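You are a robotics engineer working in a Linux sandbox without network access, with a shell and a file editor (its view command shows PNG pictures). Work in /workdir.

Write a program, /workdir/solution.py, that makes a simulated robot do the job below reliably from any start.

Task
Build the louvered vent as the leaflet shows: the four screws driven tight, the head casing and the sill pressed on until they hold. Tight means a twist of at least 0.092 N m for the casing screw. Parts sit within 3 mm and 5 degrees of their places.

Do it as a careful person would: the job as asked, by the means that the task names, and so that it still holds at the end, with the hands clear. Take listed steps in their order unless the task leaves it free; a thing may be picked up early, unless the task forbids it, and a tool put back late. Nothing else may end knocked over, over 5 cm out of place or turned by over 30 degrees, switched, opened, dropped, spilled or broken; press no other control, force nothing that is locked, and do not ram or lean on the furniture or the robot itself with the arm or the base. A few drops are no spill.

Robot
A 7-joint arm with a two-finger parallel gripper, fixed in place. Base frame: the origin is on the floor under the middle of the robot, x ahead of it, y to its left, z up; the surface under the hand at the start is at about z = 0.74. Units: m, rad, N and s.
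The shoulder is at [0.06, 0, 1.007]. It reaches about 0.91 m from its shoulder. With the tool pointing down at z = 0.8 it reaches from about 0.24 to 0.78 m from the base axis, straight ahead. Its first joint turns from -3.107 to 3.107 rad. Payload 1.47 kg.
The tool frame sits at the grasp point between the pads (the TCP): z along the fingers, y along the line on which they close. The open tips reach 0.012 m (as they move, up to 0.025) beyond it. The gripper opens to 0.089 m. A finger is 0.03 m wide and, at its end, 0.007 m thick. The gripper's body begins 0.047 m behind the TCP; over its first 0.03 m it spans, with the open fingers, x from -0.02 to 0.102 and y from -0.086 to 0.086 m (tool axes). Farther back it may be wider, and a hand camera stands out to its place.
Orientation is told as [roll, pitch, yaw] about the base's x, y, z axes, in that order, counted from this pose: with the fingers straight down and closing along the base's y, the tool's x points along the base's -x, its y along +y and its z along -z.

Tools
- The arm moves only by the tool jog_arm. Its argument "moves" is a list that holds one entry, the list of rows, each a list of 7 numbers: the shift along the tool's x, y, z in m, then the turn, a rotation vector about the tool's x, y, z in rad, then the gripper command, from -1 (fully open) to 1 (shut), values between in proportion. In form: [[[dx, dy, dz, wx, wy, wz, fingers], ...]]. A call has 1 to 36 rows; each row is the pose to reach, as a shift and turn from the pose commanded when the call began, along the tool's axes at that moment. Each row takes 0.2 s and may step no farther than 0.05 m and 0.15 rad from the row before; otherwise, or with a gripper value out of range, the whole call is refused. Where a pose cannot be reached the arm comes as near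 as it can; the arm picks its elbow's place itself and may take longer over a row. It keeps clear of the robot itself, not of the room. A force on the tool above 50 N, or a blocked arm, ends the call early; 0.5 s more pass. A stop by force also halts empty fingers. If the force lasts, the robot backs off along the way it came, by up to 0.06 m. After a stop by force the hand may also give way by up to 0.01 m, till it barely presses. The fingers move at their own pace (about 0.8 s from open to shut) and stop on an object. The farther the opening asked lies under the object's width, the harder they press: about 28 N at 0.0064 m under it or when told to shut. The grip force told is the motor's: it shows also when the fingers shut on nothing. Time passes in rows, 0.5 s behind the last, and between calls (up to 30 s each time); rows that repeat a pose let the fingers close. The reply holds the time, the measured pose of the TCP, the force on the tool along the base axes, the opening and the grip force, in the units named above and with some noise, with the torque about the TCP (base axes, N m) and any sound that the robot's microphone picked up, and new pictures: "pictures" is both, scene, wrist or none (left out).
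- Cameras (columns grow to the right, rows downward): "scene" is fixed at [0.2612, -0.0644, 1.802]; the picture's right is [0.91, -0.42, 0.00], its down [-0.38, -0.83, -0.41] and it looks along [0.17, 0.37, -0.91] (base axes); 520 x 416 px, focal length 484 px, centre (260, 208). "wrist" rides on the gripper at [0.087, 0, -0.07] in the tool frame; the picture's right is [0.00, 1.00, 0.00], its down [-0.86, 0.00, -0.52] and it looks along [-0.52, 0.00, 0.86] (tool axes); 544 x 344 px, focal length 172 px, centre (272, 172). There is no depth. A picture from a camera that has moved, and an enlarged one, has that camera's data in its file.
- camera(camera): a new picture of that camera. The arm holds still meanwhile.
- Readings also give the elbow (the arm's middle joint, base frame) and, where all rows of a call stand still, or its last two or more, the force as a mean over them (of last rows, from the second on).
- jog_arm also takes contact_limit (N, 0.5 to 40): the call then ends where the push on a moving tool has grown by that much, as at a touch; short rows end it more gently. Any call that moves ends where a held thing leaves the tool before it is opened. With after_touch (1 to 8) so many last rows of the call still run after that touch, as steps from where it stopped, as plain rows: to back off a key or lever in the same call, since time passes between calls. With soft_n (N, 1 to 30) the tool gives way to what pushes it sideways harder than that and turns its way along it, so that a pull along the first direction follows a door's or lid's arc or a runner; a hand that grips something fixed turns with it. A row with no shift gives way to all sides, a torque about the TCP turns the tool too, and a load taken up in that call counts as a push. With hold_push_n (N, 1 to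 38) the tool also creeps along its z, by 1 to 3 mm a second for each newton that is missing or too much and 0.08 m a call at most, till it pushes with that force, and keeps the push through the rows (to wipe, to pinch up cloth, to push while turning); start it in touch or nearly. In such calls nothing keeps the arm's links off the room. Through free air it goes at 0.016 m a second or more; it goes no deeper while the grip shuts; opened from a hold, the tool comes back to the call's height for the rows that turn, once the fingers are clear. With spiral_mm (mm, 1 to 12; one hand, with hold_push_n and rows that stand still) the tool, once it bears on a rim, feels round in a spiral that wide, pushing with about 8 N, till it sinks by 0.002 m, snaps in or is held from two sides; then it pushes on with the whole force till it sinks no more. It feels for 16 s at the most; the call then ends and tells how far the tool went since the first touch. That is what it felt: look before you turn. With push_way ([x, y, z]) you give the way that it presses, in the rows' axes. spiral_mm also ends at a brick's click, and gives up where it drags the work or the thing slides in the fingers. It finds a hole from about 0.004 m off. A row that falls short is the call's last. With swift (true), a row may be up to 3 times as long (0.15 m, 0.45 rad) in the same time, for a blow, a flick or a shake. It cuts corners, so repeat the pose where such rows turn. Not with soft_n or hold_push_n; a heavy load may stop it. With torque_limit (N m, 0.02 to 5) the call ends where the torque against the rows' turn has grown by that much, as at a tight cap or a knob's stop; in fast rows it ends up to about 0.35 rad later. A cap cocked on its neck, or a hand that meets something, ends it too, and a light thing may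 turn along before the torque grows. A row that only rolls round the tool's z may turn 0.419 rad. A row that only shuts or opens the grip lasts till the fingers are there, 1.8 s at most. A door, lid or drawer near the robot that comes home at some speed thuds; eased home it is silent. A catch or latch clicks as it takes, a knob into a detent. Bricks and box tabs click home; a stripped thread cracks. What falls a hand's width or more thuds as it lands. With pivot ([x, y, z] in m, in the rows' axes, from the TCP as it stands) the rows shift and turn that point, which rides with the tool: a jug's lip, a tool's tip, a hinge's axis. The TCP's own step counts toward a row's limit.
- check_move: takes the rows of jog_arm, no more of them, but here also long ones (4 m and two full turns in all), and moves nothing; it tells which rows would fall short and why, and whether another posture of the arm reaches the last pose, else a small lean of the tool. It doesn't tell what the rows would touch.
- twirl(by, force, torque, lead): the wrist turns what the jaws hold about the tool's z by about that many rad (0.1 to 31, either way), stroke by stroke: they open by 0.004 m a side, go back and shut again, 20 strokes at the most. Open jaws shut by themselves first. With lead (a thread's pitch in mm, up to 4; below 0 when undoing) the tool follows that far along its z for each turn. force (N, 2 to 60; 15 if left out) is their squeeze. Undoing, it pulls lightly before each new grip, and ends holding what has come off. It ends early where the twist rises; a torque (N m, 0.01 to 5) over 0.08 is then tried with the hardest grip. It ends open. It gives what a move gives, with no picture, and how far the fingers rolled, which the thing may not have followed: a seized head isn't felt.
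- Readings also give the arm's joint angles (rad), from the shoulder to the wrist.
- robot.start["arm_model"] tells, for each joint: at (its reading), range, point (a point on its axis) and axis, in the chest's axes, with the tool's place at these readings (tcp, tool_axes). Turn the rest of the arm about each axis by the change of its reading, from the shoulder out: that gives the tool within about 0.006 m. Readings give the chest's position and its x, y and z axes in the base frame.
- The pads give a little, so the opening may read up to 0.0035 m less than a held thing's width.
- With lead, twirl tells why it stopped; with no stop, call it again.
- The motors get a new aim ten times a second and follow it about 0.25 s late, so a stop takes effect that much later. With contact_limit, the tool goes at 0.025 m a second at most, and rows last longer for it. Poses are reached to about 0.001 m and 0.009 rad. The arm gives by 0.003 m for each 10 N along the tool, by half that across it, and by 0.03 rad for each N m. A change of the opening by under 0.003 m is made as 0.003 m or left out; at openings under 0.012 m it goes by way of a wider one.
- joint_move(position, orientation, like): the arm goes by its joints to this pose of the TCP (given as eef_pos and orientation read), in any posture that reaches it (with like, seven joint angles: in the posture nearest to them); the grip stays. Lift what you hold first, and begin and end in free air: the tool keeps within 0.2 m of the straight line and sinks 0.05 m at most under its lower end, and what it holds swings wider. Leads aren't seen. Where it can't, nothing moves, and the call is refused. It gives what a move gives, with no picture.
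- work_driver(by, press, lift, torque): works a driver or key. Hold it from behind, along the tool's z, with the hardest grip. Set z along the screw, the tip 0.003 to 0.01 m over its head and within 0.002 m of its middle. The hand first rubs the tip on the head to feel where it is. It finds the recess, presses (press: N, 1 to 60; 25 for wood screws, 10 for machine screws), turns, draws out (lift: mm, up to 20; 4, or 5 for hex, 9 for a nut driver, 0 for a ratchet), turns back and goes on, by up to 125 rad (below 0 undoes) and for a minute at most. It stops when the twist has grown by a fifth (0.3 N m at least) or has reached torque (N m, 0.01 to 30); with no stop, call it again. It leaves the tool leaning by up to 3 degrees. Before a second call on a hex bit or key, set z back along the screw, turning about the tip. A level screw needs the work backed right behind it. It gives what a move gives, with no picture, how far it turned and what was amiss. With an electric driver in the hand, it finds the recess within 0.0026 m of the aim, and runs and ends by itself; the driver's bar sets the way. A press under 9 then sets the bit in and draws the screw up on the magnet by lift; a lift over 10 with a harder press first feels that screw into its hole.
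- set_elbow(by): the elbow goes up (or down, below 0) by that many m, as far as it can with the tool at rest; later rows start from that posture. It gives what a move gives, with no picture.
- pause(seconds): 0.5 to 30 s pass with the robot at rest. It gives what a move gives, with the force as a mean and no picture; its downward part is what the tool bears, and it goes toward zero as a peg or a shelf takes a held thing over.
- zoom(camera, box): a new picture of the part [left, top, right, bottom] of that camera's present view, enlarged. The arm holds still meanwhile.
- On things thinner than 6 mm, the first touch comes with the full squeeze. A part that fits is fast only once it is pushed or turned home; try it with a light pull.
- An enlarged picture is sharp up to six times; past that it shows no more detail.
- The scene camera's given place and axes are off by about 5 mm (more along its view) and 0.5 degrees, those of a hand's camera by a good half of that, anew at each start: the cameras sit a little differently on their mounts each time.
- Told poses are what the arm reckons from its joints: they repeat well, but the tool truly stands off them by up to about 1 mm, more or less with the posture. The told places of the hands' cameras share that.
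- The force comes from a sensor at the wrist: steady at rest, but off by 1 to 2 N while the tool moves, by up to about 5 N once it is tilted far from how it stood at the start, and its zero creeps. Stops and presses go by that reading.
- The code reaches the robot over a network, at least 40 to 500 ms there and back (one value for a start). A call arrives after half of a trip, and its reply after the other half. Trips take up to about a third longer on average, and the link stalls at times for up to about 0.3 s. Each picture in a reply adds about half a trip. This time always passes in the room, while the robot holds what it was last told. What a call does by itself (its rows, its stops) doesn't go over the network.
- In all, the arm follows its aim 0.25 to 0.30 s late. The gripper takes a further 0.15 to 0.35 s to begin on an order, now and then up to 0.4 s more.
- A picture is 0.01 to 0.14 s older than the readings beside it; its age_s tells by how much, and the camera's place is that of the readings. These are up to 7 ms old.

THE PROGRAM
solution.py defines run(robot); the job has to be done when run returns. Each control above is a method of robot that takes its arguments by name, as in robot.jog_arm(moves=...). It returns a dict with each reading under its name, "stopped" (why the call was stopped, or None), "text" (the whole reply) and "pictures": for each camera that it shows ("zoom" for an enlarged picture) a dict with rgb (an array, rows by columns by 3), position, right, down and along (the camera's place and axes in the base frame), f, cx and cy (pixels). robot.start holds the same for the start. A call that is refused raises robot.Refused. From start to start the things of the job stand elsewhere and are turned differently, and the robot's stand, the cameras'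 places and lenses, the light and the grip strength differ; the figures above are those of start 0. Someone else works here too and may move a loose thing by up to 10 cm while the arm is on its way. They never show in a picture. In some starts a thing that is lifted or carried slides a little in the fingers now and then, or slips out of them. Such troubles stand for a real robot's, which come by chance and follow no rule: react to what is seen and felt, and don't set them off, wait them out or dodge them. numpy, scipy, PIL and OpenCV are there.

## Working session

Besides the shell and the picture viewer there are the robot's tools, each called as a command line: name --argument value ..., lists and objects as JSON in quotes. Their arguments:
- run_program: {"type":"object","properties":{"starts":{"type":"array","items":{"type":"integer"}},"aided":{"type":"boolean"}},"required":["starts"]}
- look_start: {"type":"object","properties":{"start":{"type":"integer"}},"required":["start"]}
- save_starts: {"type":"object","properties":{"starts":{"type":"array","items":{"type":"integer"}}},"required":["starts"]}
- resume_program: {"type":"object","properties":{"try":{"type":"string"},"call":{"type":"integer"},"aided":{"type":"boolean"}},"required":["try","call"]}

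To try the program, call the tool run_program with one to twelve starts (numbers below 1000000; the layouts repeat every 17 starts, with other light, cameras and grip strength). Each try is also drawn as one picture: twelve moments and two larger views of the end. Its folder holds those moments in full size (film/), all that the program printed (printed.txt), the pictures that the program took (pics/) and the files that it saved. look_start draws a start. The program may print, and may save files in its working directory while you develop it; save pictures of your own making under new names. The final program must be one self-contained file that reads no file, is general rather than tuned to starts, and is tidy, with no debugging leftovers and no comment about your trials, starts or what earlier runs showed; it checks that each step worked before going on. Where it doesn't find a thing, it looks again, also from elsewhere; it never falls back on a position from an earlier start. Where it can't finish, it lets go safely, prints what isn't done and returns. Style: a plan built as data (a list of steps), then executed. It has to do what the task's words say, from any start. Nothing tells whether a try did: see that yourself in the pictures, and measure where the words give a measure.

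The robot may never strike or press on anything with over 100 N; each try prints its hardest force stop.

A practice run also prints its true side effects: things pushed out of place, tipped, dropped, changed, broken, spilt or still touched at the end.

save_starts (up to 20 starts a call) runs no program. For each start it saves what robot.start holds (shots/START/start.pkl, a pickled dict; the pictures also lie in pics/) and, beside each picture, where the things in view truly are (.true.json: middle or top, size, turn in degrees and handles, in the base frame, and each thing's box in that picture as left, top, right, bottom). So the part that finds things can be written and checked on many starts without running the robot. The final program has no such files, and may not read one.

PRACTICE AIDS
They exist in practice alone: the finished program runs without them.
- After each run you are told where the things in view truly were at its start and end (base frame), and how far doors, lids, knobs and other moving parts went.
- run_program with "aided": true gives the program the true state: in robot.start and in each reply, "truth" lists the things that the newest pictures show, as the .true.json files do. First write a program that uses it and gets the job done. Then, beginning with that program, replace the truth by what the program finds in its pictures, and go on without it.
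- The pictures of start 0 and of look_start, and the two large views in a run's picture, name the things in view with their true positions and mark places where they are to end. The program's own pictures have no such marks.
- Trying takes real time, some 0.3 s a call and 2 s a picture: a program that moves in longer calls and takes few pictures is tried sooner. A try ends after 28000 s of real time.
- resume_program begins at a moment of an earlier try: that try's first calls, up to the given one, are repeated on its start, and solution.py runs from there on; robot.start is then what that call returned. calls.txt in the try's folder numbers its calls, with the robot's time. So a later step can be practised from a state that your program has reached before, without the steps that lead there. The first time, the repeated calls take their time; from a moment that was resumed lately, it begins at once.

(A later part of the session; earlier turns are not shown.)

run_program --starts '[209,210,211,212,213,214,215,216,217,218,219,220]' --aided false

```text
start 209: the program ran to its end; ended at 1156 s after 670 calls; force stops 0; side effects: none; picture: runs/123_start209/film.png
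truly, at the start (base frame, m): louver slat middle [0.161, 0.444, 0.774], turned 45.0 degrees; louver slat middle [0.181, 0.464, 0.774], turned 45.0 degrees; louver slat middle [0.201, 0.484, 0.774], turned 45.0 degrees; louver slat middle [0.221, 0.503, 0.774], turned 45.0 degrees; louver slat middle [0.241, 0.523, 0.774], turned 45.0 degrees; louver slat middle [0.26, 0.543, 0.774], turned 45.0 degrees; louver slat middle [0.28, 0.563, 0.774], turned 45.0 degrees; louver slat middle [0.3, 0.583, 0.774], turned 45.0 degrees; louver slat middle [0.32, 0.602, 0.774], turned 45.0 degrees; side casing middle [0.328, 0.215, 0.746], turned -47.0 degrees; side casing middle [0.345, 0.295, 0.746], turned -48.0 degrees; head casing middle [0.591, 0.105, 0.755], turned -45.0 degrees; dark sill middle [0.695, 0.054, 0.753], turned -45.0 degrees; vent frame middle [0.499, 0.357, 0.769], turned -45.0 degrees; vent leaflet middle [0.619, 0.549, 0.873], turned -41.0 degrees
truly, at the end (base frame, m): louver slat middle [0.419, 0.437, 0.767], turned -45.0 degrees; louver slat middle [0.578, 0.278, 0.767], turned -45.0 degrees; louver slat middle [0.538, 0.318, 0.767], turned -45.0 degrees; louver slat middle [0.519, 0.338, 0.767], turned -45.0 degrees; louver slat middle [0.498, 0.358, 0.767], turned -45.0 degrees; louver slat middle [0.558, 0.299, 0.767], turned 135.0 degrees; louver slat middle [0.479, 0.378, 0.767], turned -45.0 degrees; louver slat middle [0.459, 0.397, 0.767], turned -45.0 degrees; louver slat middle [0.439, 0.418, 0.767], turned -45.0 degrees; side casing middle [0.446, 0.305, 0.796], turned -45.0 degrees; side casing middle [0.551, 0.41, 0.796], turned 135.0 degrees; head casing middle [0.616, 0.241, 0.805], turned -45.0 degrees; dark sill middle [0.388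, 0.468, 0.804], turned -45.0 degrees; vent frame middle [0.499, 0.358, 0.769], turned -45.0 degrees; vent leaflet middle [0.619, 0.549, 0.873], turned -41.0 degrees; electric cross screwdriver middle [0.783, 0.245, 0.899], turned -46.0 degrees
truly, parts that move: way bar (green end pushed in: it drives in; red: o slides from -5 (shut) to 5 (open) mm: 5 at the start, 5 to 5 on the way, 5 at the end; electric cross screwdriver shaft turns from 0 (shut) to 360 (open) degrees: -13 at the start, -7422.9 to -13 on the way, -7422.9 at the end
slat 4: the slat does not go into its grooves
near side casing: the side casing slipped out of the fingers
head casing: the head casing slipped out of the fingers
The vent is built.

start 210: the program ran to its end; ended at 989 s after 575 calls; force stops 0; side effects: none; picture: runs/123_start210/film.png
truly, at the start (base frame, m): louver slat middle [0.091, 0.515, 0.774], turned 45.0 degrees; louver slat middle [0.11, 0.535, 0.774], turned 45.0 degrees; louver slat middle [0.13, 0.554, 0.774], turned 45.0 degrees; louver slat middle [0.15, 0.574, 0.774], turned 45.0 degrees; louver slat middle [0.17, 0.594, 0.774], turned 45.0 degrees; louver slat middle [0.19, 0.614, 0.774], turned 45.0 degrees; louver slat middle [0.209, 0.634, 0.774], turned 45.0 degrees; louver slat middle [0.229, 0.653, 0.774], turned 45.0 degrees; louver slat middle [0.249, 0.673, 0.774], turned 45.0 degrees; side casing middle [0.197, 0.334, 0.746], turned -47.0 degrees; side casing middle [0.365, 0.277, 0.746], turned -50.0 degrees; head casing middle [0.54, 0.151, 0.755], turned -43.0 degrees; dark sill middle [0.56, 0.09, 0.753], turned -46.0 degrees; vent frame middle [0.428, 0.428, 0.769], turned -45.0 degrees; electric cross screwdriver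 middle [0.707, 0.299, 0.899], turned -24.0 degrees; way bar (green end pushed in: it drives in; red: o middle [0.705, 0.295, 0.848], slid to 0.005 (shut -0.005, open 0.005)
truly, at the end (base frame, m): louver slat middle [0.349, 0.507, 0.767], turned -45.0 degrees; louver slat middle [0.507, 0.349, 0.767], turned -45.0 degrees; louver slat middle [0.488, 0.369, 0.767], turned -45.0 degrees; louver slat middle [0.468, 0.389, 0.767], turned -45.0 degrees; louver slat middle [0.448, 0.409, 0.767], turned -45.0 degrees; louver slat middle [0.429, 0.429, 0.767], turned -45.0 degrees; louver slat middle [0.409, 0.449, 0.767], turned -45.0 degrees; louver slat middle [0.389, 0.468, 0.767], turned -45.0 degrees; louver slat middle [0.369, 0.488, 0.767], turned -45.0 degrees; side casing middle [0.376, 0.376, 0.796], turned 135.0 degrees; side casing middle [0.481, 0.48, 0.796], turned -45.0 degrees; head casing middle [0.545, 0.311, 0.805], turned -45.0 degrees; dark sill middle [0.318, 0.538, 0.804], turned -45.0 degrees; vent frame middle [0.428, 0.428, 0.769], turned -45.0 degrees; electric cross screwdriver middle [0.707, 0.298, 0.899], turned -24.0 degrees; vent leaflet middle [0.576, 0.615, 0.873], turned -35.0 degrees
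truly, parts that move: way bar (green end pushed in: it drives in; red: o slides from -5 (shut) to 5 (open) mm: 5 at the start, 5 to 5 on the way, 5 at the end; electric cross screwdriver shaft turns from 0 (shut) to 360 (open) degrees: 0.2 at the start, -7771.4 to 0.2 on the way, -7771.3 at the end
The vent is built.

start 211: the program ran to its end; ended at 961 s after 580 calls; force stops 0; side effects: none; picture: runs/123_start211/film.png
truly, at the start (base frame, m): louver slat middle [0.126, 0.409, 0.774], turned 45.0 degrees; louver slat middle [0.146, 0.428, 0.774], turned 45.0 degrees; louver slat middle [0.166, 0.448, 0.774], turned 45.0 degrees; louver slat middle [0.185, 0.468, 0.774], turned 45.0 degrees; louver slat middle [0.205, 0.488, 0.774], turned 45.0 degrees; louver slat middle [0.225, 0.508, 0.774], turned 45.0 degrees; louver slat middle [0.245, 0.527, 0.774], turned 45.0 degrees; louver slat middle [0.265, 0.547, 0.774], turned 45.0 degrees; louver slat middle [0.284, 0.567, 0.774], turned 45.0 degrees; side casing middle [0.306, 0.164, 0.746], turned -45.0 degrees; side casing middle [0.34, 0.254, 0.746], turned -48.0 degrees; head casing middle [0.555, 0.053, 0.755], turned -45.0 degrees; dark sill middle [0.654, 0.06, 0.753], turned -47.0 degrees; vent frame middle [0.463, 0.322, 0.769], turned -45.0 degrees; electric cross screwdriver middle [0.773, 0.228, 0.899], turned -35.0 degrees
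truly, at the end (base frame, m): louver slat middle [0.384, 0.402, 0.767], turned -45.0 degrees; louver slat middle [0.543, 0.243, 0.767], turned -45.0 degrees; louver slat middle [0.522, 0.263, 0.767], turned -45.0 degrees; louver slat middle [0.503, 0.283, 0.767], turned -45.0 degrees; louver slat middle [0.483, 0.303, 0.767], turned -45.0 degrees; louver slat middle [0.463, 0.322, 0.767], turned -45.0 degrees; louver slat middle [0.444, 0.342, 0.767], turned -45.0 degrees; louver slat middle [0.424, 0.362, 0.767], turned -45.0 degrees; louver slat middle [0.404, 0.382, 0.767], turned -45.0 degrees; side casing middle [0.411, 0.27, 0.796], turned 135.0 degrees; side casing middle [0.516, 0.375, 0.796], turned 135.0 degrees; head casing middle [0.58, 0.205, 0.805], turned -45.0 degrees; dark sill middle [0.353, 0.432, 0.804], turned -45.0 degrees; vent frame middle [0.464, 0.322, 0.769], turned -45.0 degrees; electric cross screwdriver middle [0.773, 0.227, 0.899], turned -35.0 degrees; way bar (green end pushed in: it drives in; red: o middle [0.77, 0.223, 0.848], slid to 0.005 (shut -0.005, open 0.005)
truly, parts that move: way bar (green end pushed in: it drives in; red: o slides from -5 (shut) to 5 (open) mm: 5 at the start, 5 to 5 on the way, 5 at the end; electric cross screwdriver shaft turns from 0 (shut) to 360 (open) degrees: -0.1 at the start, -7460.6 to -0.1 on the way, -7460.6 at the end
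The vent is built.

start 212: the program ran to its end; ended at 975 s after 593 calls; force stops 0; side effects: none; picture: runs/123_start212/film.png
truly, at the start (base frame, m): louver slat middle [0.428, 0.45, 0.774], turned 0.0 degrees; louver slat middle [0.456, 0.45, 0.774], turned 0.0 degrees; louver slat middle [0.484, 0.45, 0.774], turned 0.0 degrees; louver slat middle [0.512, 0.45, 0.774], turned 0.0 degrees; louver slat middle [0.54, 0.45, 0.774], turned 0.0 degrees; louver slat middle [0.568, 0.45, 0.774], turned 0.0 degrees; louver slat middle [0.596, 0.45, 0.774], turned 0.0 degrees; louver slat middle [0.624, 0.45, 0.774], turned 0.0 degrees; louver slat middle [0.652, 0.45, 0.774], turned 0.0 degrees; side casing middle [0.366, 0.27, 0.746], turned 92.0 degrees; side casing middle [0.45, 0.17, 0.746], turned -99.0 degrees; head casing middle [0.515, -0.089, 0.755], turned -100.0 degrees; dark sill middle [0.381, -0.256, 0.753], turned 11.0 degrees; casing screw middle [0.461, -0.223, 0.743], turned 162.0 degrees; casing screw middle [0.411, -0.003, 0.743], turned 147.0 degrees
truly, at the end (base frame, m): louver slat middle [0.606, 0.262, 0.767], turned -90.0 degrees; louver slat middle [0.605, 0.038, 0.767], turned -90.0 degrees; louver slat middle [0.605, 0.066, 0.767], turned -90.0 degrees; louver slat middle [0.606, 0.094, 0.767], turned -90.0 degrees; louver slat middle [0.606, 0.122, 0.767], turned -90.0 degrees; louver slat middle [0.606, 0.15, 0.767], turned -90.0 degrees; louver slat middle [0.605, 0.178, 0.767], turned -90.0 degrees; louver slat middle [0.606, 0.206, 0.767], turned -90.0 degrees; louver slat middle [0.605, 0.234, 0.767], turned -90.0 degrees; side casing middle [0.532, 0.15, 0.796], turned -90.0 degrees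; side casing middle [0.68, 0.15, 0.796], turned 90.0 degrees; head casing middle [0.606, -0.016, 0.805], turned -90.0 degrees; dark sill middle [0.605, 0.306, 0.804], turned 90.0 degrees; vent frame middle [0.606, 0.15, 0.769], turned -90.0 degrees; electric cross screwdriver middle [0.758, -0.166, 0.899], turned -123.0 degrees; vent leaflet middle [0.885, 0.19, 0.873], turned -83.0 degrees
truly, parts that move: way bar (green end pushed in: it drives in; red: o slides from -5 (shut) to 5 (open) mm: 5 at the start, 5 to 5 on the way, 5 at the end; electric cross screwdriver shaft turns from 0 (shut) to 360 (open) degrees: -3790.6 at the start, -7529.2 to -3790.6 on the way, -7529.1 at the end
The vent is built.

start 213: the program ran to its end; ended at 1127 s after 628 calls; force stops 0; side effects: none; picture: runs/123_start213/film.png
truly, at the start (base frame, m): louver slat middle [0.378, 0.15, 0.774], turned 0.0 degrees; louver slat middle [0.406, 0.15, 0.774], turned 0.0 degrees; louver slat middle [0.434, 0.15, 0.774], turned 0.0 degrees; louver slat middle [0.462, 0.15, 0.774], turned 0.0 degrees; louver slat middle [0.49, 0.15, 0.774], turned 0.0 degrees; louver slat middle [0.518, 0.15, 0.774], turned 0.0 degrees; louver slat middle [0.546, 0.15, 0.774], turned 0.0 degrees; louver slat middle [0.574, 0.15, 0.774], turned 0.0 degrees; louver slat middle [0.602, 0.15, 0.774], turned 0.0 degrees; side casing middle [0.346, -0.115, 0.746], turned -91.0 degrees; side casing middle [0.409, -0.129, 0.746], turned -87.0 degrees; head casing middle [0.43, -0.404, 0.755], turned -90.0 degrees; dark sill middle [0.402, -0.501, 0.753], turned 92.0 degrees; casing screw middle [0.521, -0.606, 0.743], turned -66.0 degrees; casing screw middle [0.348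, -0.312, 0.743], turned -171.0 degrees; casing screw middle [0.396, -0.338, 0.743], turned -70.0 degrees
truly, at the end (base frame, m): louver slat middle [0.556, -0.038, 0.767], turned 90.0 degrees; louver slat middle [0.555, -0.262, 0.767], turned 90.0 degrees; louver slat middle [0.555, -0.234, 0.767], turned -90.0 degrees; louver slat middle [0.556, -0.206, 0.767], turned -90.0 degrees; louver slat middle [0.555, -0.178, 0.767], turned -90.0 degrees; louver slat middle [0.556, -0.15, 0.767], turned -90.0 degrees; louver slat middle [0.555, -0.122, 0.767], turned -90.0 degrees; louver slat middle [0.555, -0.094, 0.767], turned -90.0 degrees; louver slat middle [0.556, -0.066, 0.767], turned -90.0 degrees; side casing middle [0.481, -0.15, 0.796], turned 90.0 degrees; side casing middle [0.629, -0.15, 0.796], turned 90.0 degrees; head casing middle [0.556, -0.315, 0.805], turned -90.0 degrees; dark sill middle [0.556, 0.006, 0.804], turned 90.0 degrees; vent frame middle [0.556, -0.15, 0.769], turned -90.0 degrees; electric cross screwdriver middle [0.618, -0.419, 0.899], turned -88.0 degrees; vent leaflet middle [0.76, -0.1, 0.873], turned -92.0 degrees
truly, parts that move: way bar (green end pushed in: it drives in; red: o slides from -5 (shut) to 5 (open) mm: 5 at the start, 5 to 5 on the way, 5 at the end; electric cross screwdriver shaft turns from 0 (shut) to 360 (open) degrees: -0.6 at the start, -7472.1 to -0.6 on the way, -7472.1 at the end
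The vent is built.

start 214: the program ran to its end; ended at 1059 s after 580 calls; force stops 0; side effects: none; picture: runs/123_start214/film.png
truly, at the start (base frame, m): louver slat middle [0.126, 0.479, 0.774], turned 45.0 degrees; louver slat middle [0.146, 0.499, 0.774], turned 45.0 degrees; louver slat middle [0.166, 0.519, 0.774], turned 45.0 degrees; louver slat middle [0.185, 0.539, 0.774], turned 45.0 degrees; louver slat middle [0.205, 0.559, 0.774], turned 45.0 degrees; louver slat middle [0.225, 0.578, 0.774], turned 45.0 degrees; louver slat middle [0.245, 0.598, 0.774], turned 45.0 degrees; louver slat middle [0.265, 0.618, 0.774], turned 45.0 degrees; louver slat middle [0.284, 0.638, 0.774], turned 45.0 degrees; side casing middle [0.333, 0.217, 0.746], turned -48.0 degrees; side casing middle [0.36, 0.293, 0.746], turned -39.0 degrees; head casing middle [0.551, 0.13, 0.755], turned -66.0 degrees; dark sill middle [0.629, 0.05, 0.753], turned -49.0 degrees; vent frame middle [0.463, 0.392, 0.769], turned -45.0 degrees; electric cross screwdriver middle [0.758, 0.249, 0.899], turned -65.0 degrees; cross screwdriver middle [0.794, 0.174, 0.841], turned -65.0 degrees
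truly, at the end (base frame, m): louver slat middle [0.384, 0.472, 0.767], turned -45.0 degrees; louver slat middle [0.542, 0.313, 0.767], turned -45.0 degrees; louver slat middle [0.523, 0.334, 0.767], turned -45.0 degrees; louver slat middle [0.503, 0.353, 0.767], turned -45.0 degrees; louver slat middle [0.483, 0.373, 0.767], turned -45.0 degrees; louver slat middle [0.464, 0.393, 0.767], turned -45.0 degrees; louver slat middle [0.444, 0.413, 0.767], turned -45.0 degrees; louver slat middle [0.424, 0.433, 0.767], turned -45.0 degrees; louver slat middle [0.404, 0.453, 0.767], turned -45.0 degrees; side casing middle [0.516, 0.445, 0.796], turned 135.0 degrees; side casing middle [0.411, 0.341, 0.796], turned -45.0 degrees; head casing middle [0.58, 0.276, 0.805], turned -45.0 degrees; dark sill middle [0.353, 0.503, 0.804], turned 135.0 degrees; vent frame middle [0.464, 0.393, 0.769], turned -45.0 degrees; electric cross screwdriver middle [0.758, 0.247, 0.899], turned -55.0 degrees; way bar (green end pushed in: it drives in; red: o middle [0.753, 0.245, 0.848], slid to 0.005 (shut -0.005, open 0.005)
truly, parts that move: way bar (green end pushed in: it drives in; red: o slides from -5 (shut) to 5 (open) mm: 5 at the start, 5 to 5 on the way, 5 at the end; electric cross screwdriver shaft turns from 0 (shut) to 360 (open) degrees: -0.2 at the start, -7483.5 to -0.2 on the way, -7483.5 at the end
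The vent is built.

start 215: the program ran to its end; ended at 1058 s after 605 calls; force stops 0; side effects: none; picture: runs/123_start215/film.png
truly, at the start (base frame, m): louver slat middle [0.161, 0.373, 0.774], turned 45.0 degrees; louver slat middle [0.181, 0.393, 0.774], turned 45.0 degrees; louver slat middle [0.201, 0.413, 0.774], turned 45.0 degrees; louver slat middle [0.221, 0.433, 0.774], turned 45.0 degrees; louver slat middle [0.241, 0.452, 0.774], turned 45.0 degrees; louver slat middle [0.26, 0.472, 0.774], turned 45.0 degrees; louver slat middle [0.28, 0.492, 0.774], turned 45.0 degrees; louver slat middle [0.3, 0.512, 0.774], turned 45.0 degrees; louver slat middle [0.32, 0.532, 0.774], turned 45.0 degrees; side casing middle [0.321, 0.152, 0.746], turned -50.0 degrees; side casing middle [0.369, 0.213, 0.746], turned -45.0 degrees; head casing middle [0.598, 0.023, 0.755], turned -43.0 degrees; dark sill middle [0.669, -0.022, 0.753], turned -31.0 degrees; vent frame middle [0.499, 0.286, 0.769], turned -45.0 degrees; electric cross screwdriver middle [0.8, 0.137, 0.899], turned -30.0 degrees; way bar (green end pushed in: it drives in; red: o middle [0.798, 0.133, 0.848], slid to 0.005 (shut -0.005, open 0.005)
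truly, at the end (base frame, m): louver slat middle [0.42, 0.366, 0.767], turned 135.0 degrees; louver slat middle [0.578, 0.208, 0.767], turned 135.0 degrees; louver slat middle [0.558, 0.228, 0.767], turned -45.0 degrees; louver slat middle [0.539, 0.248, 0.767], turned -45.0 degrees; louver slat middle [0.518, 0.267, 0.767], turned -45.0 degrees; louver slat middle [0.499, 0.287, 0.767], turned -45.0 degrees; louver slat middle [0.479, 0.307, 0.767], turned -45.0 degrees; louver slat middle [0.459, 0.327, 0.767], turned -45.0 degrees; louver slat middle [0.44, 0.347, 0.767], turned -45.0 degrees; side casing middle [0.447, 0.234, 0.796], turned -45.0 degrees; side casing middle [0.551, 0.339, 0.796], turned 135.0 degrees; head casing middle [0.616, 0.17, 0.805], turned -45.0 degrees; dark sill middle [0.389, 0.397, 0.804], turned -45.0 degrees; casing screw middle [0.521, 0.16, 0.793], turned 0.0 degrees; vent frame middle [0.499, 0.287, 0.769], turned -45.0 degrees; vent leaflet middle [0.69, 0.464, 0.873], turned -49.0 degrees
truly, parts that move: way bar (green end pushed in: it drives in; red: o slides from -5 (shut) to 5 (open) mm: 5 at the start, 5 to 5 on the way, 5 at the end; electric cross screwdriver shaft turns from 0 (shut) to 360 (open) degrees: -0.3 at the start, -7630.7 to -0.3 on the way, -7630.7 at the end
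The vent is built.

start 216: the program ran to its end; ended at 478 s after 248 calls; force stops 0; side effects: none; picture: runs/123_start216/film.png
truly, at the start (base frame, m): louver slat middle [0.161, 0.373, 0.774], turned 45.0 degrees; louver slat middle [0.181, 0.393, 0.774], turned 45.0 degrees; louver slat middle [0.201, 0.413, 0.774], turned 45.0 degrees; louver slat middle [0.221, 0.433, 0.774], turned 45.0 degrees; louver slat middle [0.241, 0.452, 0.774], turned 45.0 degrees; louver slat middle [0.26, 0.472, 0.774], turned 45.0 degrees; louver slat middle [0.28, 0.492, 0.774], turned 45.0 degrees; louver slat middle [0.3, 0.512, 0.774], turned 45.0 degrees; louver slat middle [0.32, 0.532, 0.774], turned 45.0 degrees; side casing middle [0.302, 0.157, 0.746], turned -45.0 degrees; side casing middle [0.439, 0.146, 0.746], turned -42.0 degrees; head casing middle [0.587, -0.011, 0.755], turned -49.0 degrees; dark sill middle [0.643, -0.035, 0.753], turned -45.0 degrees
truly, at the end (base frame, m): louver slat middle [0.161, 0.373, 0.774], turned 45.0 degrees; louver slat middle [0.575, 0.191, 0.779], turned 127.0 degrees; louver slat middle [0.557, 0.227, 0.767], turned -45.0 degrees; louver slat middle [0.537, 0.247, 0.767], turned -45.0 degrees; louver slat middle [0.518, 0.267, 0.767], turned -45.0 degrees; louver slat middle [0.498, 0.287, 0.767], turned -45.0 degrees; louver slat middle [0.478, 0.306, 0.767], turned -45.0 degrees; louver slat middle [0.458, 0.326, 0.767], turned -45.0 degrees; louver slat middle [0.438, 0.346, 0.767], turned -45.0 degrees; side casing middle [0.302, 0.157, 0.746], turned -45.0 degrees; side casing middle [0.439, 0.146, 0.746], turned -42.0 degrees; head casing middle [0.587, -0.011, 0.755], turned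 -49.0 degrees; dark sill middle [0.643, -0.035, 0.753], turned -45.0 degrees; casing screw middle [0.613, 0.113, 0.743], turned 97.0 degrees; electric cross screwdriver middle [0.701, 0.147, 0.899], turned -37.0 degrees; way bar (green end pushed in: it drives in; red: o middle [0.698, 0.142, 0.849], slid to 0.005 (shut -0.005, open 0.005)
truly, parts that move: way bar (green end pushed in: it drives in; red: o slides from -5 (shut) to 5 (open) mm: 5 at the start, 5 to 5 on the way, 5 at the end
slat 8: no way to push the slat
slat 8: no way to push the slat
slat 8: no way to push the slat
slat 8: no way to push the slat
slat 8: no way to push the slat
slat 8: no way to push the slat
slat 8: no way to push the slat
slat 8: no way to push the slat
slat 8: no way to push the slat
slat 8: no way to push the slat
Not done: slat 8, slat 9, measure the frame once more, far side casing, check the far side casing, near side casing, check the near side casing, stand screw 1, stand screw 2, stand screw 3, stand screw 4, drive screw 1, drive screw 2, drive screw 3, drive screw 4, put the driver back, sill, head casing, stand clear

start 217: the program ran to its end; ended at 994 s after 590 calls; force stops 0; side effects: none; picture: runs/123_start217/film.png
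truly, at the start (base frame, m): louver slat middle [0.055, 0.479, 0.774], turned 45.0 degrees; louver slat middle [0.075, 0.499, 0.774], turned 45.0 degrees; louver slat middle [0.095, 0.519, 0.774], turned 45.0 degrees; louver slat middle [0.115, 0.539, 0.774], turned 45.0 degrees; louver slat middle [0.134, 0.559, 0.774], turned 45.0 degrees; louver slat middle [0.154, 0.578, 0.774], turned 45.0 degrees; louver slat middle [0.174, 0.598, 0.774], turned 45.0 degrees; louver slat middle [0.194, 0.618, 0.774], turned 45.0 degrees; louver slat middle [0.214, 0.638, 0.774], turned 45.0 degrees; side casing middle [0.254, 0.204, 0.746], turned -48.0 degrees; side casing middle [0.3, 0.302, 0.746], turned -46.0 degrees; head casing middle [0.48, 0.166, 0.755], turned -45.0 degrees; dark sill middle [0.551, 0.045, 0.753], turned -39.0 degrees; casing screw middle [0.452, 0.055, 0.743], turned -36.0 degrees; casing screw middle [0.495, 0.087, 0.743], turned -98.0 degrees; vent frame middle [0.392, 0.392, 0.769], turned -45.0 degrees
truly, at the end (base frame, m): louver slat middle [0.314, 0.472, 0.767], turned -45.0 degrees; louver slat middle [0.473, 0.314, 0.767], turned -45.0 degrees; louver slat middle [0.452, 0.333, 0.767], turned -45.0 degrees; louver slat middle [0.433, 0.353, 0.767], turned -45.0 degrees; louver slat middle [0.413, 0.373, 0.767], turned -45.0 degrees; louver slat middle [0.393, 0.393, 0.767], turned -45.0 degrees; louver slat middle [0.373, 0.412, 0.767], turned -45.0 degrees; louver slat middle [0.354, 0.433, 0.767], turned -45.0 degrees; louver slat middle [0.333, 0.452, 0.767], turned -45.0 degrees; side casing middle [0.445, 0.445, 0.796], turned 135.0 degrees; side casing middle [0.341, 0.34, 0.796], turned 135.0 degrees; head casing middle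 [0.51, 0.276, 0.805], turned -45.0 degrees; dark sill middle [0.283, 0.503, 0.804], turned -45.0 degrees; vent frame middle [0.393, 0.393, 0.769], turned -45.0 degrees; electric cross screwdriver middle [0.628, 0.279, 0.899], turned -55.0 degrees; way bar (green end pushed in: it drives in; red: o middle [0.624, 0.276, 0.848], slid to 0.005 (shut -0.005, open 0.005)
truly, parts that move: way bar (green end pushed in: it drives in; red: o slides from -5 (shut) to 5 (open) mm: 5 at the start, 5 to 5 on the way, 5 at the end; electric cross screwdriver shaft turns from 0 (shut) to 360 (open) degrees: 0 at the start, -7628.9 to 0 on the way, -7628.9 at the end
The vent is built.

start 218: the program ran to its end; ended at 1086 s after 618 calls; force stops 0; side effects: none; picture: runs/123_start218/film.png
truly, at the start (base frame, m): louver slat middle [0.232, 0.515, 0.774], turned 45.0 degrees; louver slat middle [0.252, 0.535, 0.774], turned 45.0 degrees; louver slat middle [0.272, 0.554, 0.774], turned 45.0 degrees; louver slat middle [0.291, 0.574, 0.774], turned 45.0 degrees; louver slat middle [0.311, 0.594, 0.774], turned 45.0 degrees; louver slat middle [0.331, 0.614, 0.774], turned 45.0 degrees; louver slat middle [0.351, 0.633, 0.774], turned 45.0 degrees; louver slat middle [0.371, 0.653, 0.774], turned 45.0 degrees; louver slat middle [0.39, 0.673, 0.774], turned 45.0 degrees; side casing middle [0.426, 0.254, 0.746], turned -41.0 degrees; side casing middle [0.458, 0.363, 0.746], turned -41.0 degrees; head casing middle [0.659, 0.18, 0.755], turned 154.0 degrees; dark sill middle [0.765, 0.113, 0.753], turned -43.0 degrees
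truly, at the end (base frame, m): louver slat middle [0.49, 0.507, 0.767], turned -45.0 degrees; louver slat middle [0.649, 0.35, 0.767], turned -45.0 degrees; louver slat middle [0.629, 0.369, 0.767], turned -45.0 degrees; louver slat middle [0.609, 0.389, 0.767], turned -45.0 degrees; louver slat middle [0.589, 0.409, 0.767], turned -45.0 degrees; louver slat middle [0.569, 0.428, 0.767], turned -45.0 degrees; louver slat middle [0.55, 0.448, 0.767], turned -45.0 degrees; louver slat middle [0.53, 0.469, 0.767], turned -45.0 degrees; louver slat middle [0.51, 0.488, 0.767], turned -45.0 degrees; side casing middle [0.622, 0.48, 0.796], turned -45.0 degrees; side casing middle [0.517, 0.376, 0.796], turned -45.0 degrees; head casing middle [0.686, 0.311, 0.805], turned -45.0 degrees; dark sill middle [0.459, 0.539, 0.804], turned -45.0 degrees; vent frame middle [0.57, 0.428, 0.769], turned -45.0 degrees; electric cross screwdriver middle [0.87, 0.305, 0.899], turned -87.0 degrees; vent leaflet middle [0.73, 0.651, 0.873], turned -41.0 degrees
truly, parts that move: way bar (green end pushed in: it drives in; red: o slides from -5 (shut) to 5 (open) mm: 5 at the start, 5 to 5 on the way, 5 at the end; electric cross screwdriver shaft turns from 0 (shut) to 360 (open) degrees: -0 at the start, -5678.9 to -0 on the way, -5678.9 at the end
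stand screw 3: the screw slipped out of the fingers
The vent is built.

start 219: the program ran to its end; ended at 1185 s after 624 calls; force stops 0; side effects: none; picture: runs/123_start219/film.png
truly, at the start (base frame, m): louver slat middle [0.328, 0.2, 0.774], turned 0.0 degrees; louver slat middle [0.356, 0.2, 0.774], turned 0.0 degrees; louver slat middle [0.384, 0.2, 0.774], turned 0.0 degrees; louver slat middle [0.412, 0.2, 0.774], turned 0.0 degrees; louver slat middle [0.44, 0.2, 0.774], turned 0.0 degrees; louver slat middle [0.468, 0.2, 0.774], turned 0.0 degrees; louver slat middle [0.496, 0.2, 0.774], turned 0.0 degrees; louver slat middle [0.524, 0.2, 0.774], turned 0.0 degrees; louver slat middle [0.552, 0.2, 0.774], turned 0.0 degrees; side casing middle [0.289, -0.032, 0.746], turned -87.0 degrees; side casing middle [0.379, -0.128, 0.746], turned -95.0 degrees; head casing middle [0.363, -0.357, 0.755], turned -79.0 degrees; dark sill middle [0.38, -0.43, 0.753], turned -90.0 degrees; casing screw middle [0.497, -0.524, 0.743], turned -75.0 degrees; vent frame middle [0.505, -0.1, 0.769], turned -90.0 degrees; vent leaflet middle [0.75, -0.08, 0.873], turned -83.0 degrees
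truly, at the end (base frame, m): louver slat middle [0.505, 0.012, 0.767], turned 90.0 degrees; louver slat middle [0.506, -0.212, 0.767], turned 90.0 degrees; louver slat middle [0.505, -0.184, 0.767], turned 90.0 degrees; louver slat middle [0.505, -0.156, 0.767], turned 90.0 degrees; louver slat middle [0.505, -0.128, 0.767], turned -90.0 degrees; louver slat middle [0.506, -0.1, 0.767], turned -90.0 degrees; louver slat middle [0.506, -0.072, 0.767], turned -90.0 degrees; louver slat middle [0.505, -0.044, 0.767], turned -90.0 degrees; louver slat middle [0.506, -0.016, 0.767], turned -90.0 degrees; side casing middle [0.58, -0.1, 0.796], turned -90.0 degrees; side casing middle [0.432, -0.101, 0.796], turned 90.0 degrees; head casing middle [0.506, -0.266, 0.805], turned -90.0 degrees; dark sill middle [0.506, 0.056, 0.804], turned -90.0 degrees; vent frame middle [0.506, -0.1, 0.769], turned -90.0 degrees; vent leaflet middle [0.75, -0.08, 0.873], turned -83.0 degrees; electric cross screwdriver middle [0.586, -0.406, 0.899], turned -54.0 degrees
truly, parts that move: way bar (green end pushed in: it drives in; red: o slides from -5 (shut) to 5 (open) mm: 5 at the start, 5 to 5 on the way, 5 at the end; electric cross screwdriver shaft turns from 0 (shut) to 360 (open) degrees: -0.5 at the start, -7470.5 to -0.5 on the way, -7470.5 at the end
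stand screw 4: the screw is no longer seen where it was
The vent is built.

start 220: the program ran to its end; ended at 1052 s after 627 calls; force stops 0; side effects: none; picture: runs/123_start220/film.png
truly, at the start (base frame, m): louver slat middle [0.161, 0.515, 0.774], turned 45.0 degrees; louver slat middle [0.181, 0.535, 0.774], turned 45.0 degrees; louver slat middle [0.201, 0.554, 0.774], turned 45.0 degrees; louver slat middle [0.221, 0.574, 0.774], turned 45.0 degrees; louver slat middle [0.241, 0.594, 0.774], turned 45.0 degrees; louver slat middle [0.26, 0.614, 0.774], turned 45.0 degrees; louver slat middle [0.28, 0.634, 0.774], turned 45.0 degrees; louver slat middle [0.3, 0.653, 0.774], turned 45.0 degrees; louver slat middle [0.32, 0.673, 0.774], turned 45.0 degrees; side casing middle [0.312, 0.304, 0.746], turned -49.0 degrees; side casing middle [0.354, 0.383, 0.746], turned -45.0 degrees; head casing middle [0.582, 0.163, 0.755], turned -44.0 degrees; dark sill middle [0.643, 0.089, 0.753], turned -56.0 degrees; vent frame middle [0.499, 0.428, 0.769], turned -45.0 degrees
truly, at the end (base frame, m): louver slat middle [0.42, 0.508, 0.767], turned -45.0 degrees; louver slat middle [0.578, 0.349, 0.767], turned -45.0 degrees; louver slat middle [0.558, 0.369, 0.767], turned -45.0 degrees; louver slat middle [0.538, 0.389, 0.767], turned -45.0 degrees; louver slat middle [0.519, 0.409, 0.767], turned -45.0 degrees; louver slat middle [0.499, 0.429, 0.767], turned -45.0 degrees; louver slat middle [0.479, 0.449, 0.767], turned -45.0 degrees; louver slat middle [0.459, 0.468, 0.767], turned -45.0 degrees; louver slat middle [0.439, 0.488, 0.767], turned -45.0 degrees; side casing middle [0.447, 0.376, 0.796], turned 135.0 degrees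; side casing middle [0.551, 0.481, 0.796], turned 135.0 degrees; head casing middle [0.616, 0.311, 0.805], turned -45.0 degrees; dark sill middle [0.389, 0.539, 0.804], turned -45.0 degrees; vent frame middle [0.499, 0.428, 0.769], turned -45.0 degrees; vent leaflet middle [0.677, 0.589, 0.873], turned -57.0 degrees; electric cross screwdriver middle [0.805, 0.283, 0.899], turned -85.0 degrees
truly, parts that move: way bar (green end pushed in: it drives in; red: o slides from -5 (shut) to 5 (open) mm: 5 at the start, 5 to 5 on the way, 5 at the end; electric cross screwdriver shaft turns from 0 (shut) to 360 (open) degrees: -0 at the start, -7515.5 to -0 on the way, -7515.5 at the end
far side casing: the side casing slipped out of the fingers
stand screw 3: the fingers missed the screw
The vent is built.
```

View /workdir/runs/123_start216/film.png

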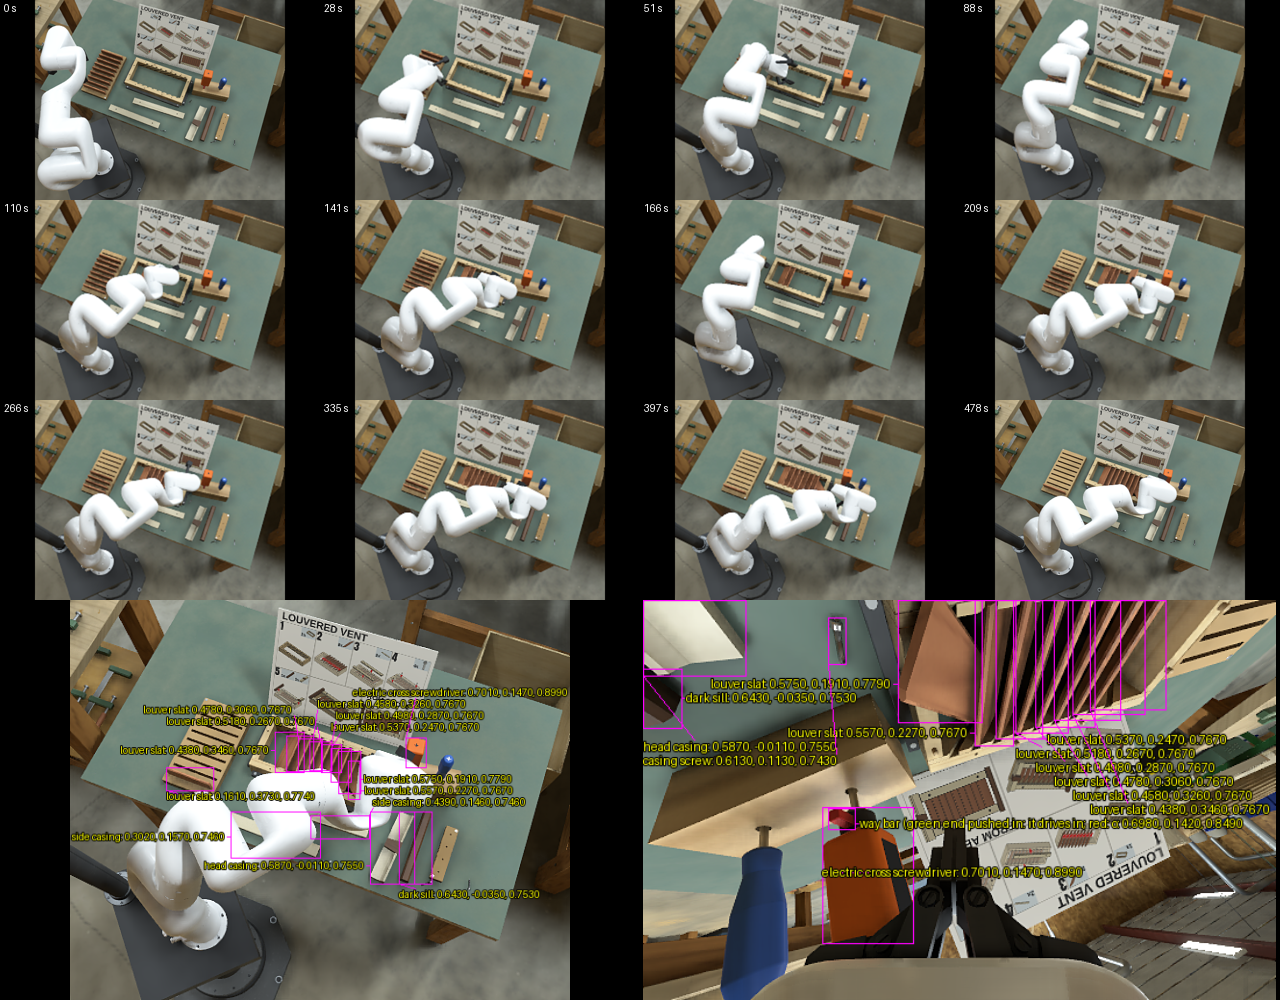

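View /workdir/runs/123_start218/film.png

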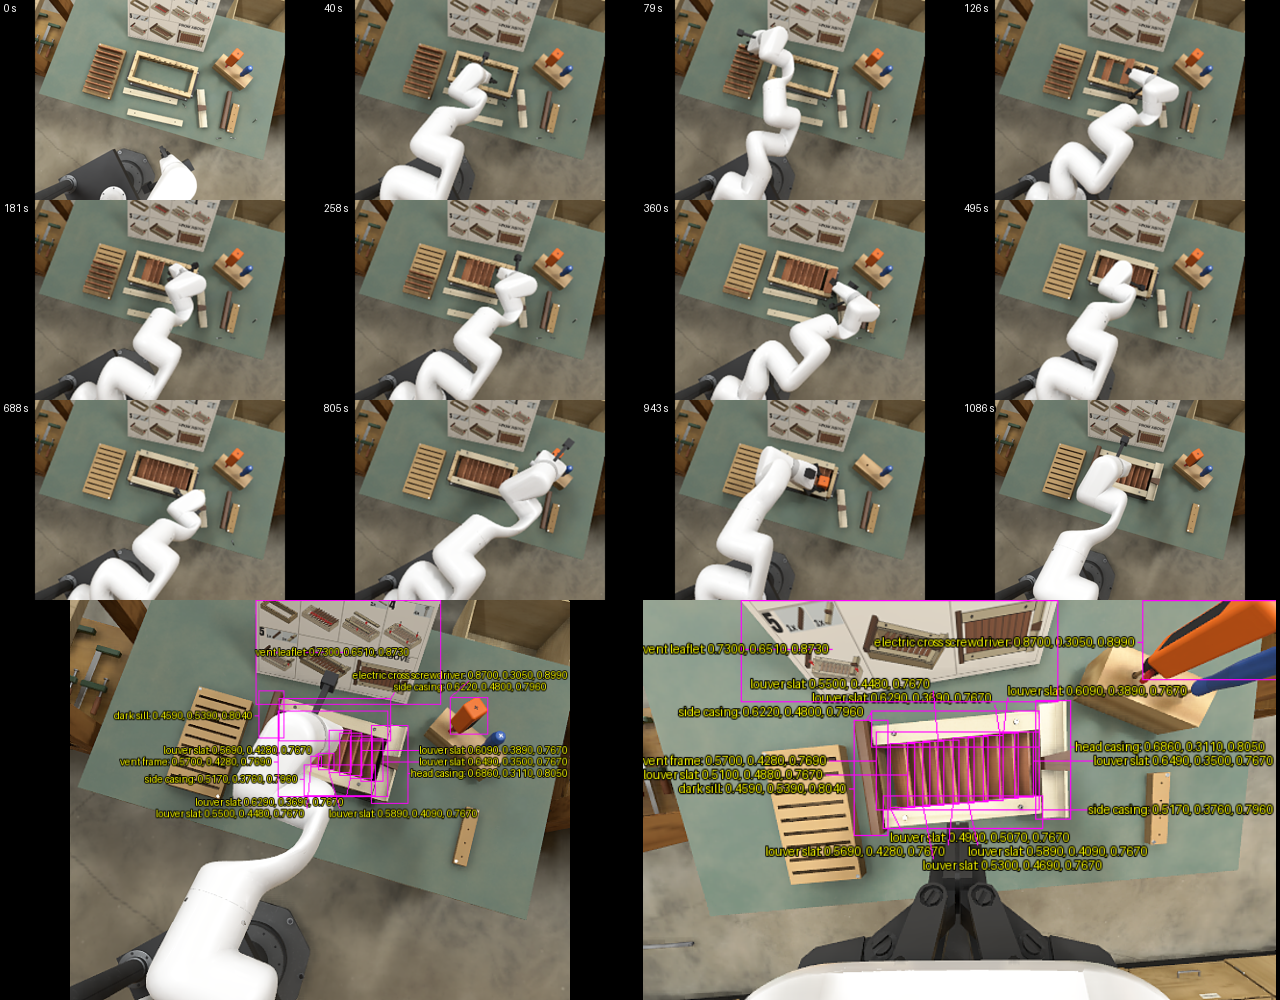

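```bash
cd /workdir; tail -70 runs/123_start216/calls.txt | cut -c1-170; ls runs/123_start216/pics | tail -30; grep -n "work_driver" runs/123_start218/calls.txt | cut -c1-250
```

```text
179 359.9 s jog_arm
180 361.9 s jog_arm
181 363.4 s jog_arm
182 364.5 s jog_arm
183 371.4 s jog_arm
184 376.8 s jog_arm
185 377.8 s jog_arm
186 379.8 s jog_arm
187 380.8 s jog_arm
188 382.8 s jog_arm
189 384.1 s jog_arm
190 386.3 s jog_arm
191 387.4 s jog_arm
192 389.9 s jog_arm
193 390.9 s jog_arm
194 393.5 s jog_arm
195 394.8 s jog_arm
196 395.6 s jog_arm
197 397.0 s jog_arm
198 399.3 s jog_arm
199 400.9 s jog_arm
200 403.7 s jog_arm
201 404.8 s jog_arm
202 406.3 s jog_arm
203 407.4 s jog_arm
204 408.4 s jog_arm
205 411.3 s jog_arm
206 412.4 s jog_arm
207 413.9 s jog_arm
208 414.8 s jog_arm
209 415.9 s jog_arm
210 418.8 s jog_arm
211 419.7 s jog_arm
212 421.2 s jog_arm
213 422.1 s jog_arm
214 423.3 s jog_arm
215 426.1 s jog_arm
216 427.9 s jog_arm
217 430.2 s jog_arm
218 431.1 s jog_arm
219 432.2 s jog_arm
220 435.1 s jog_arm
221 436.1 s jog_arm
222 437.7 s jog_arm
223 438.6 s jog_arm
224 439.7 s jog_arm
225 442.6 s jog_arm
226 443.6 s jog_arm
227 445.1 s jog_arm
228 446.1 s jog_arm
229 447.2 s jog_arm
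230 450.0 s jog_arm
231 451.1 s jog_arm
232 452.6 s jog_arm
233 453.6 s jog_arm
234 454.7 s jog_arm
235 457.6 s jog_arm
236 459.3 s jog_arm
237 461.6 s jog_arm
238 462.6 s jog_arm
239 463.7 s jog_arm
240 466.6 s jog_arm
241 467.6 s jog_arm
242 469.1 s jog_arm
243 470.0 s jog_arm
244 471.1 s jog_arm
245 474.0 s jog_arm
246 475.1 s jog_arm
247 476.6 s jog_arm
248 477.7 s jog_arm
044_zoom.json
044_zoom.png
049_zoom.json
049_zoom.png
050_zoom.json
050_zoom.png
051_zoom.json
051_zoom.png
052_zoom.json
052_zoom.png
055_zoom.json
055_zoom.png
056_zoom.json
056_zoom.png
057_zoom.json
057_zoom.png
058_zoom.json
058_zoom.png
061_zoom.json
061_zoom.png
063_zoom.json
063_zoom.png
107_zoom.json
107_zoom.png
108_zoom.json
108_zoom.png
109_zoom.json
109_zoom.png
110_zoom.json
110_zoom.png
```

```bash
cd /workdir; grep -n "driver" runs/123_start218/calls.txt | cut -c1-250; ls runs/123_start218 runs/123_start218/film; ls runs/123_start218/pics | grep png | tail -30 | tr '\n' ' '; cat runs/123_start218/printed.txt
```

```text
runs/123_start218:
calls.txt
film
film.png
pics
printed.txt
solution.py

runs/123_start218/film:
00_0s.png
01_40s.png
02_79s.png
03_126s.png
04_181s.png
05_258s.png
06_360s.png
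07_495s.png
08_688s.png
09_805s.png
10_943s.png
11_1086s.png
443_zoom.png 444_zoom.png 447_zoom.png 460_zoom.png 464_zoom.png 465_zoom.png 466_zoom.png 469_zoom.png 482_zoom.png 483_zoom.png 484_zoom.png 490_zoom.png 502_zoom.png 504_zoom.png 506_zoom.png 510_zoom.png 519_zoom.png 545_zoom.png 565_zoom.png 583_zoom.png 606_zoom.png 608_zoom.png 609_zoom.png 610_zoom.png 613_zoom.png 638_zoom.png 641_zoom.png 642_zoom.png 643_zoom.png 648_zoom.png stand screw 3: the screw slipped out of the fingers
The vent is built.
```

```bash
cd /workdir/dev; grep -n "def \|^class " p5_job.py
```

```text
33:def usual_grips():
40:def odd_grips():
55:class Job(Worker):
56:    def __init__(self, robot):
68:    def find_frame(self):
86:    def sight_holes(self, reach):
96:    def settle_frame(self):
105:    def find_driver(self):
123:    def place_stand(self, view):
137:    def calibrate(self):
148:    def relocate_frame(self):
160:    def find_rack(self):
181:    def sight(self, part, spot, count):
188:    def spots_for(self, part):
203:    def fit_screw(self, view, guess, lying, share):
211:    def find_at(self, part, spot):
225:    def find(self, part):
233:    def approach(self, part, pose, grip, gap):
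246:    def best_seat(self, part, hold, places):
252:    def bar_grip(self, part, pose, places):
254:        def merit(option):
266:    def find_bar(self, part, places):
283:    def ground_in_front(self, part, pose, u=0):
290:    def fetch_bar(self, part, pose):
304:        def bed_for(grip):
307:        def merit(grip):
334:    def take_bar(self, part, places):
345:    def slide_bar(self, part, pose, places):
356:        def merit(shift):
373:    def stays_up(self, part, pose):
377:    def drag_bar(self, part, pose):
383:        def freedom(shift):
392:    def pinch_bar(self, part, pose, grip, gap):
403:    def onto_pegs(self, goal):
418:    def seat(self, places):
441:    def slot_pose(self, slot):
444:    def slat_pose(self, groove, depth):
449:    def room_to_insert(self, grip, groove, depth):
457:    def target_for(self, grip):
462:    def grip_slat(self, pose, grip):
472:    def take_slat(self):
476:        def merit(option):
495:    def retrieve_slat(self):
516:    def take_stray_slat(self, found):
518:        def merit(option):
542:    def drag_slat(self, pose):
546:        def freedom(shift):
554:    def lay_slat_aside(self):
572:    def insert_slat(self):
589:    def push_slat(self, groove, offset):
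605:    def fit_slat(self):
632:    def upside_down(self):
638:    def turn_over(self):
644:        def push_for(bed):
647:        def merit(option):
669:    def fit_casing(self, v):
679:    def check_casing(self, v):
693:    def screw_grip(pose):
697:    def pinch_screw(self, pose, grip, gap, leeway, skew=0.0):
713:    def head_merit(self, pose, gap=0.02):
716:    def any_screw_grip(self, pose):
728:    def take_screw(self):
750:    def clear_round(self, spot):
758:    def topple_screw(self, spot):
760:        def stroke(bed):
763:        def merit(bed):
776:    def room_to_lie(self, pose):
783:    def bed_for_screw(self, held, hold, gap):
785:        def merit(pose):
797:    def shift_screw(self, pose, grip, gap, skew):
813:    def sweeps(self, pose):
839:    def sweep_screw(self, pose):
842:        def prospect(moved):
848:        def merit(option):
867:    def insert_screw(self, screw):
871:        def tool_for(upright):
874:        def merit(upright):
895:    def stand_screw(self, screw):
913:    def take_driver(self):
936:    def hover_driver(self, points, yaws, skip):
938:        def merit(yaw):
947:    def measure_bit(self, pose):
960:    def run_driver(self):
973:    def free_bit(self):
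994:    def drive_screw(self, screw):
1019:    def lower_driver(self, goal):
1033:    def return_driver(self):
1046:    def fit_end(self, part, u, yaws):
1075:    def stand_clear(self):
1078:    def put_back(self):
1087:    def recover(self):
1097:    def give_up(self):
1131:def carry_out(job, step):
1146:def run(robot):
```

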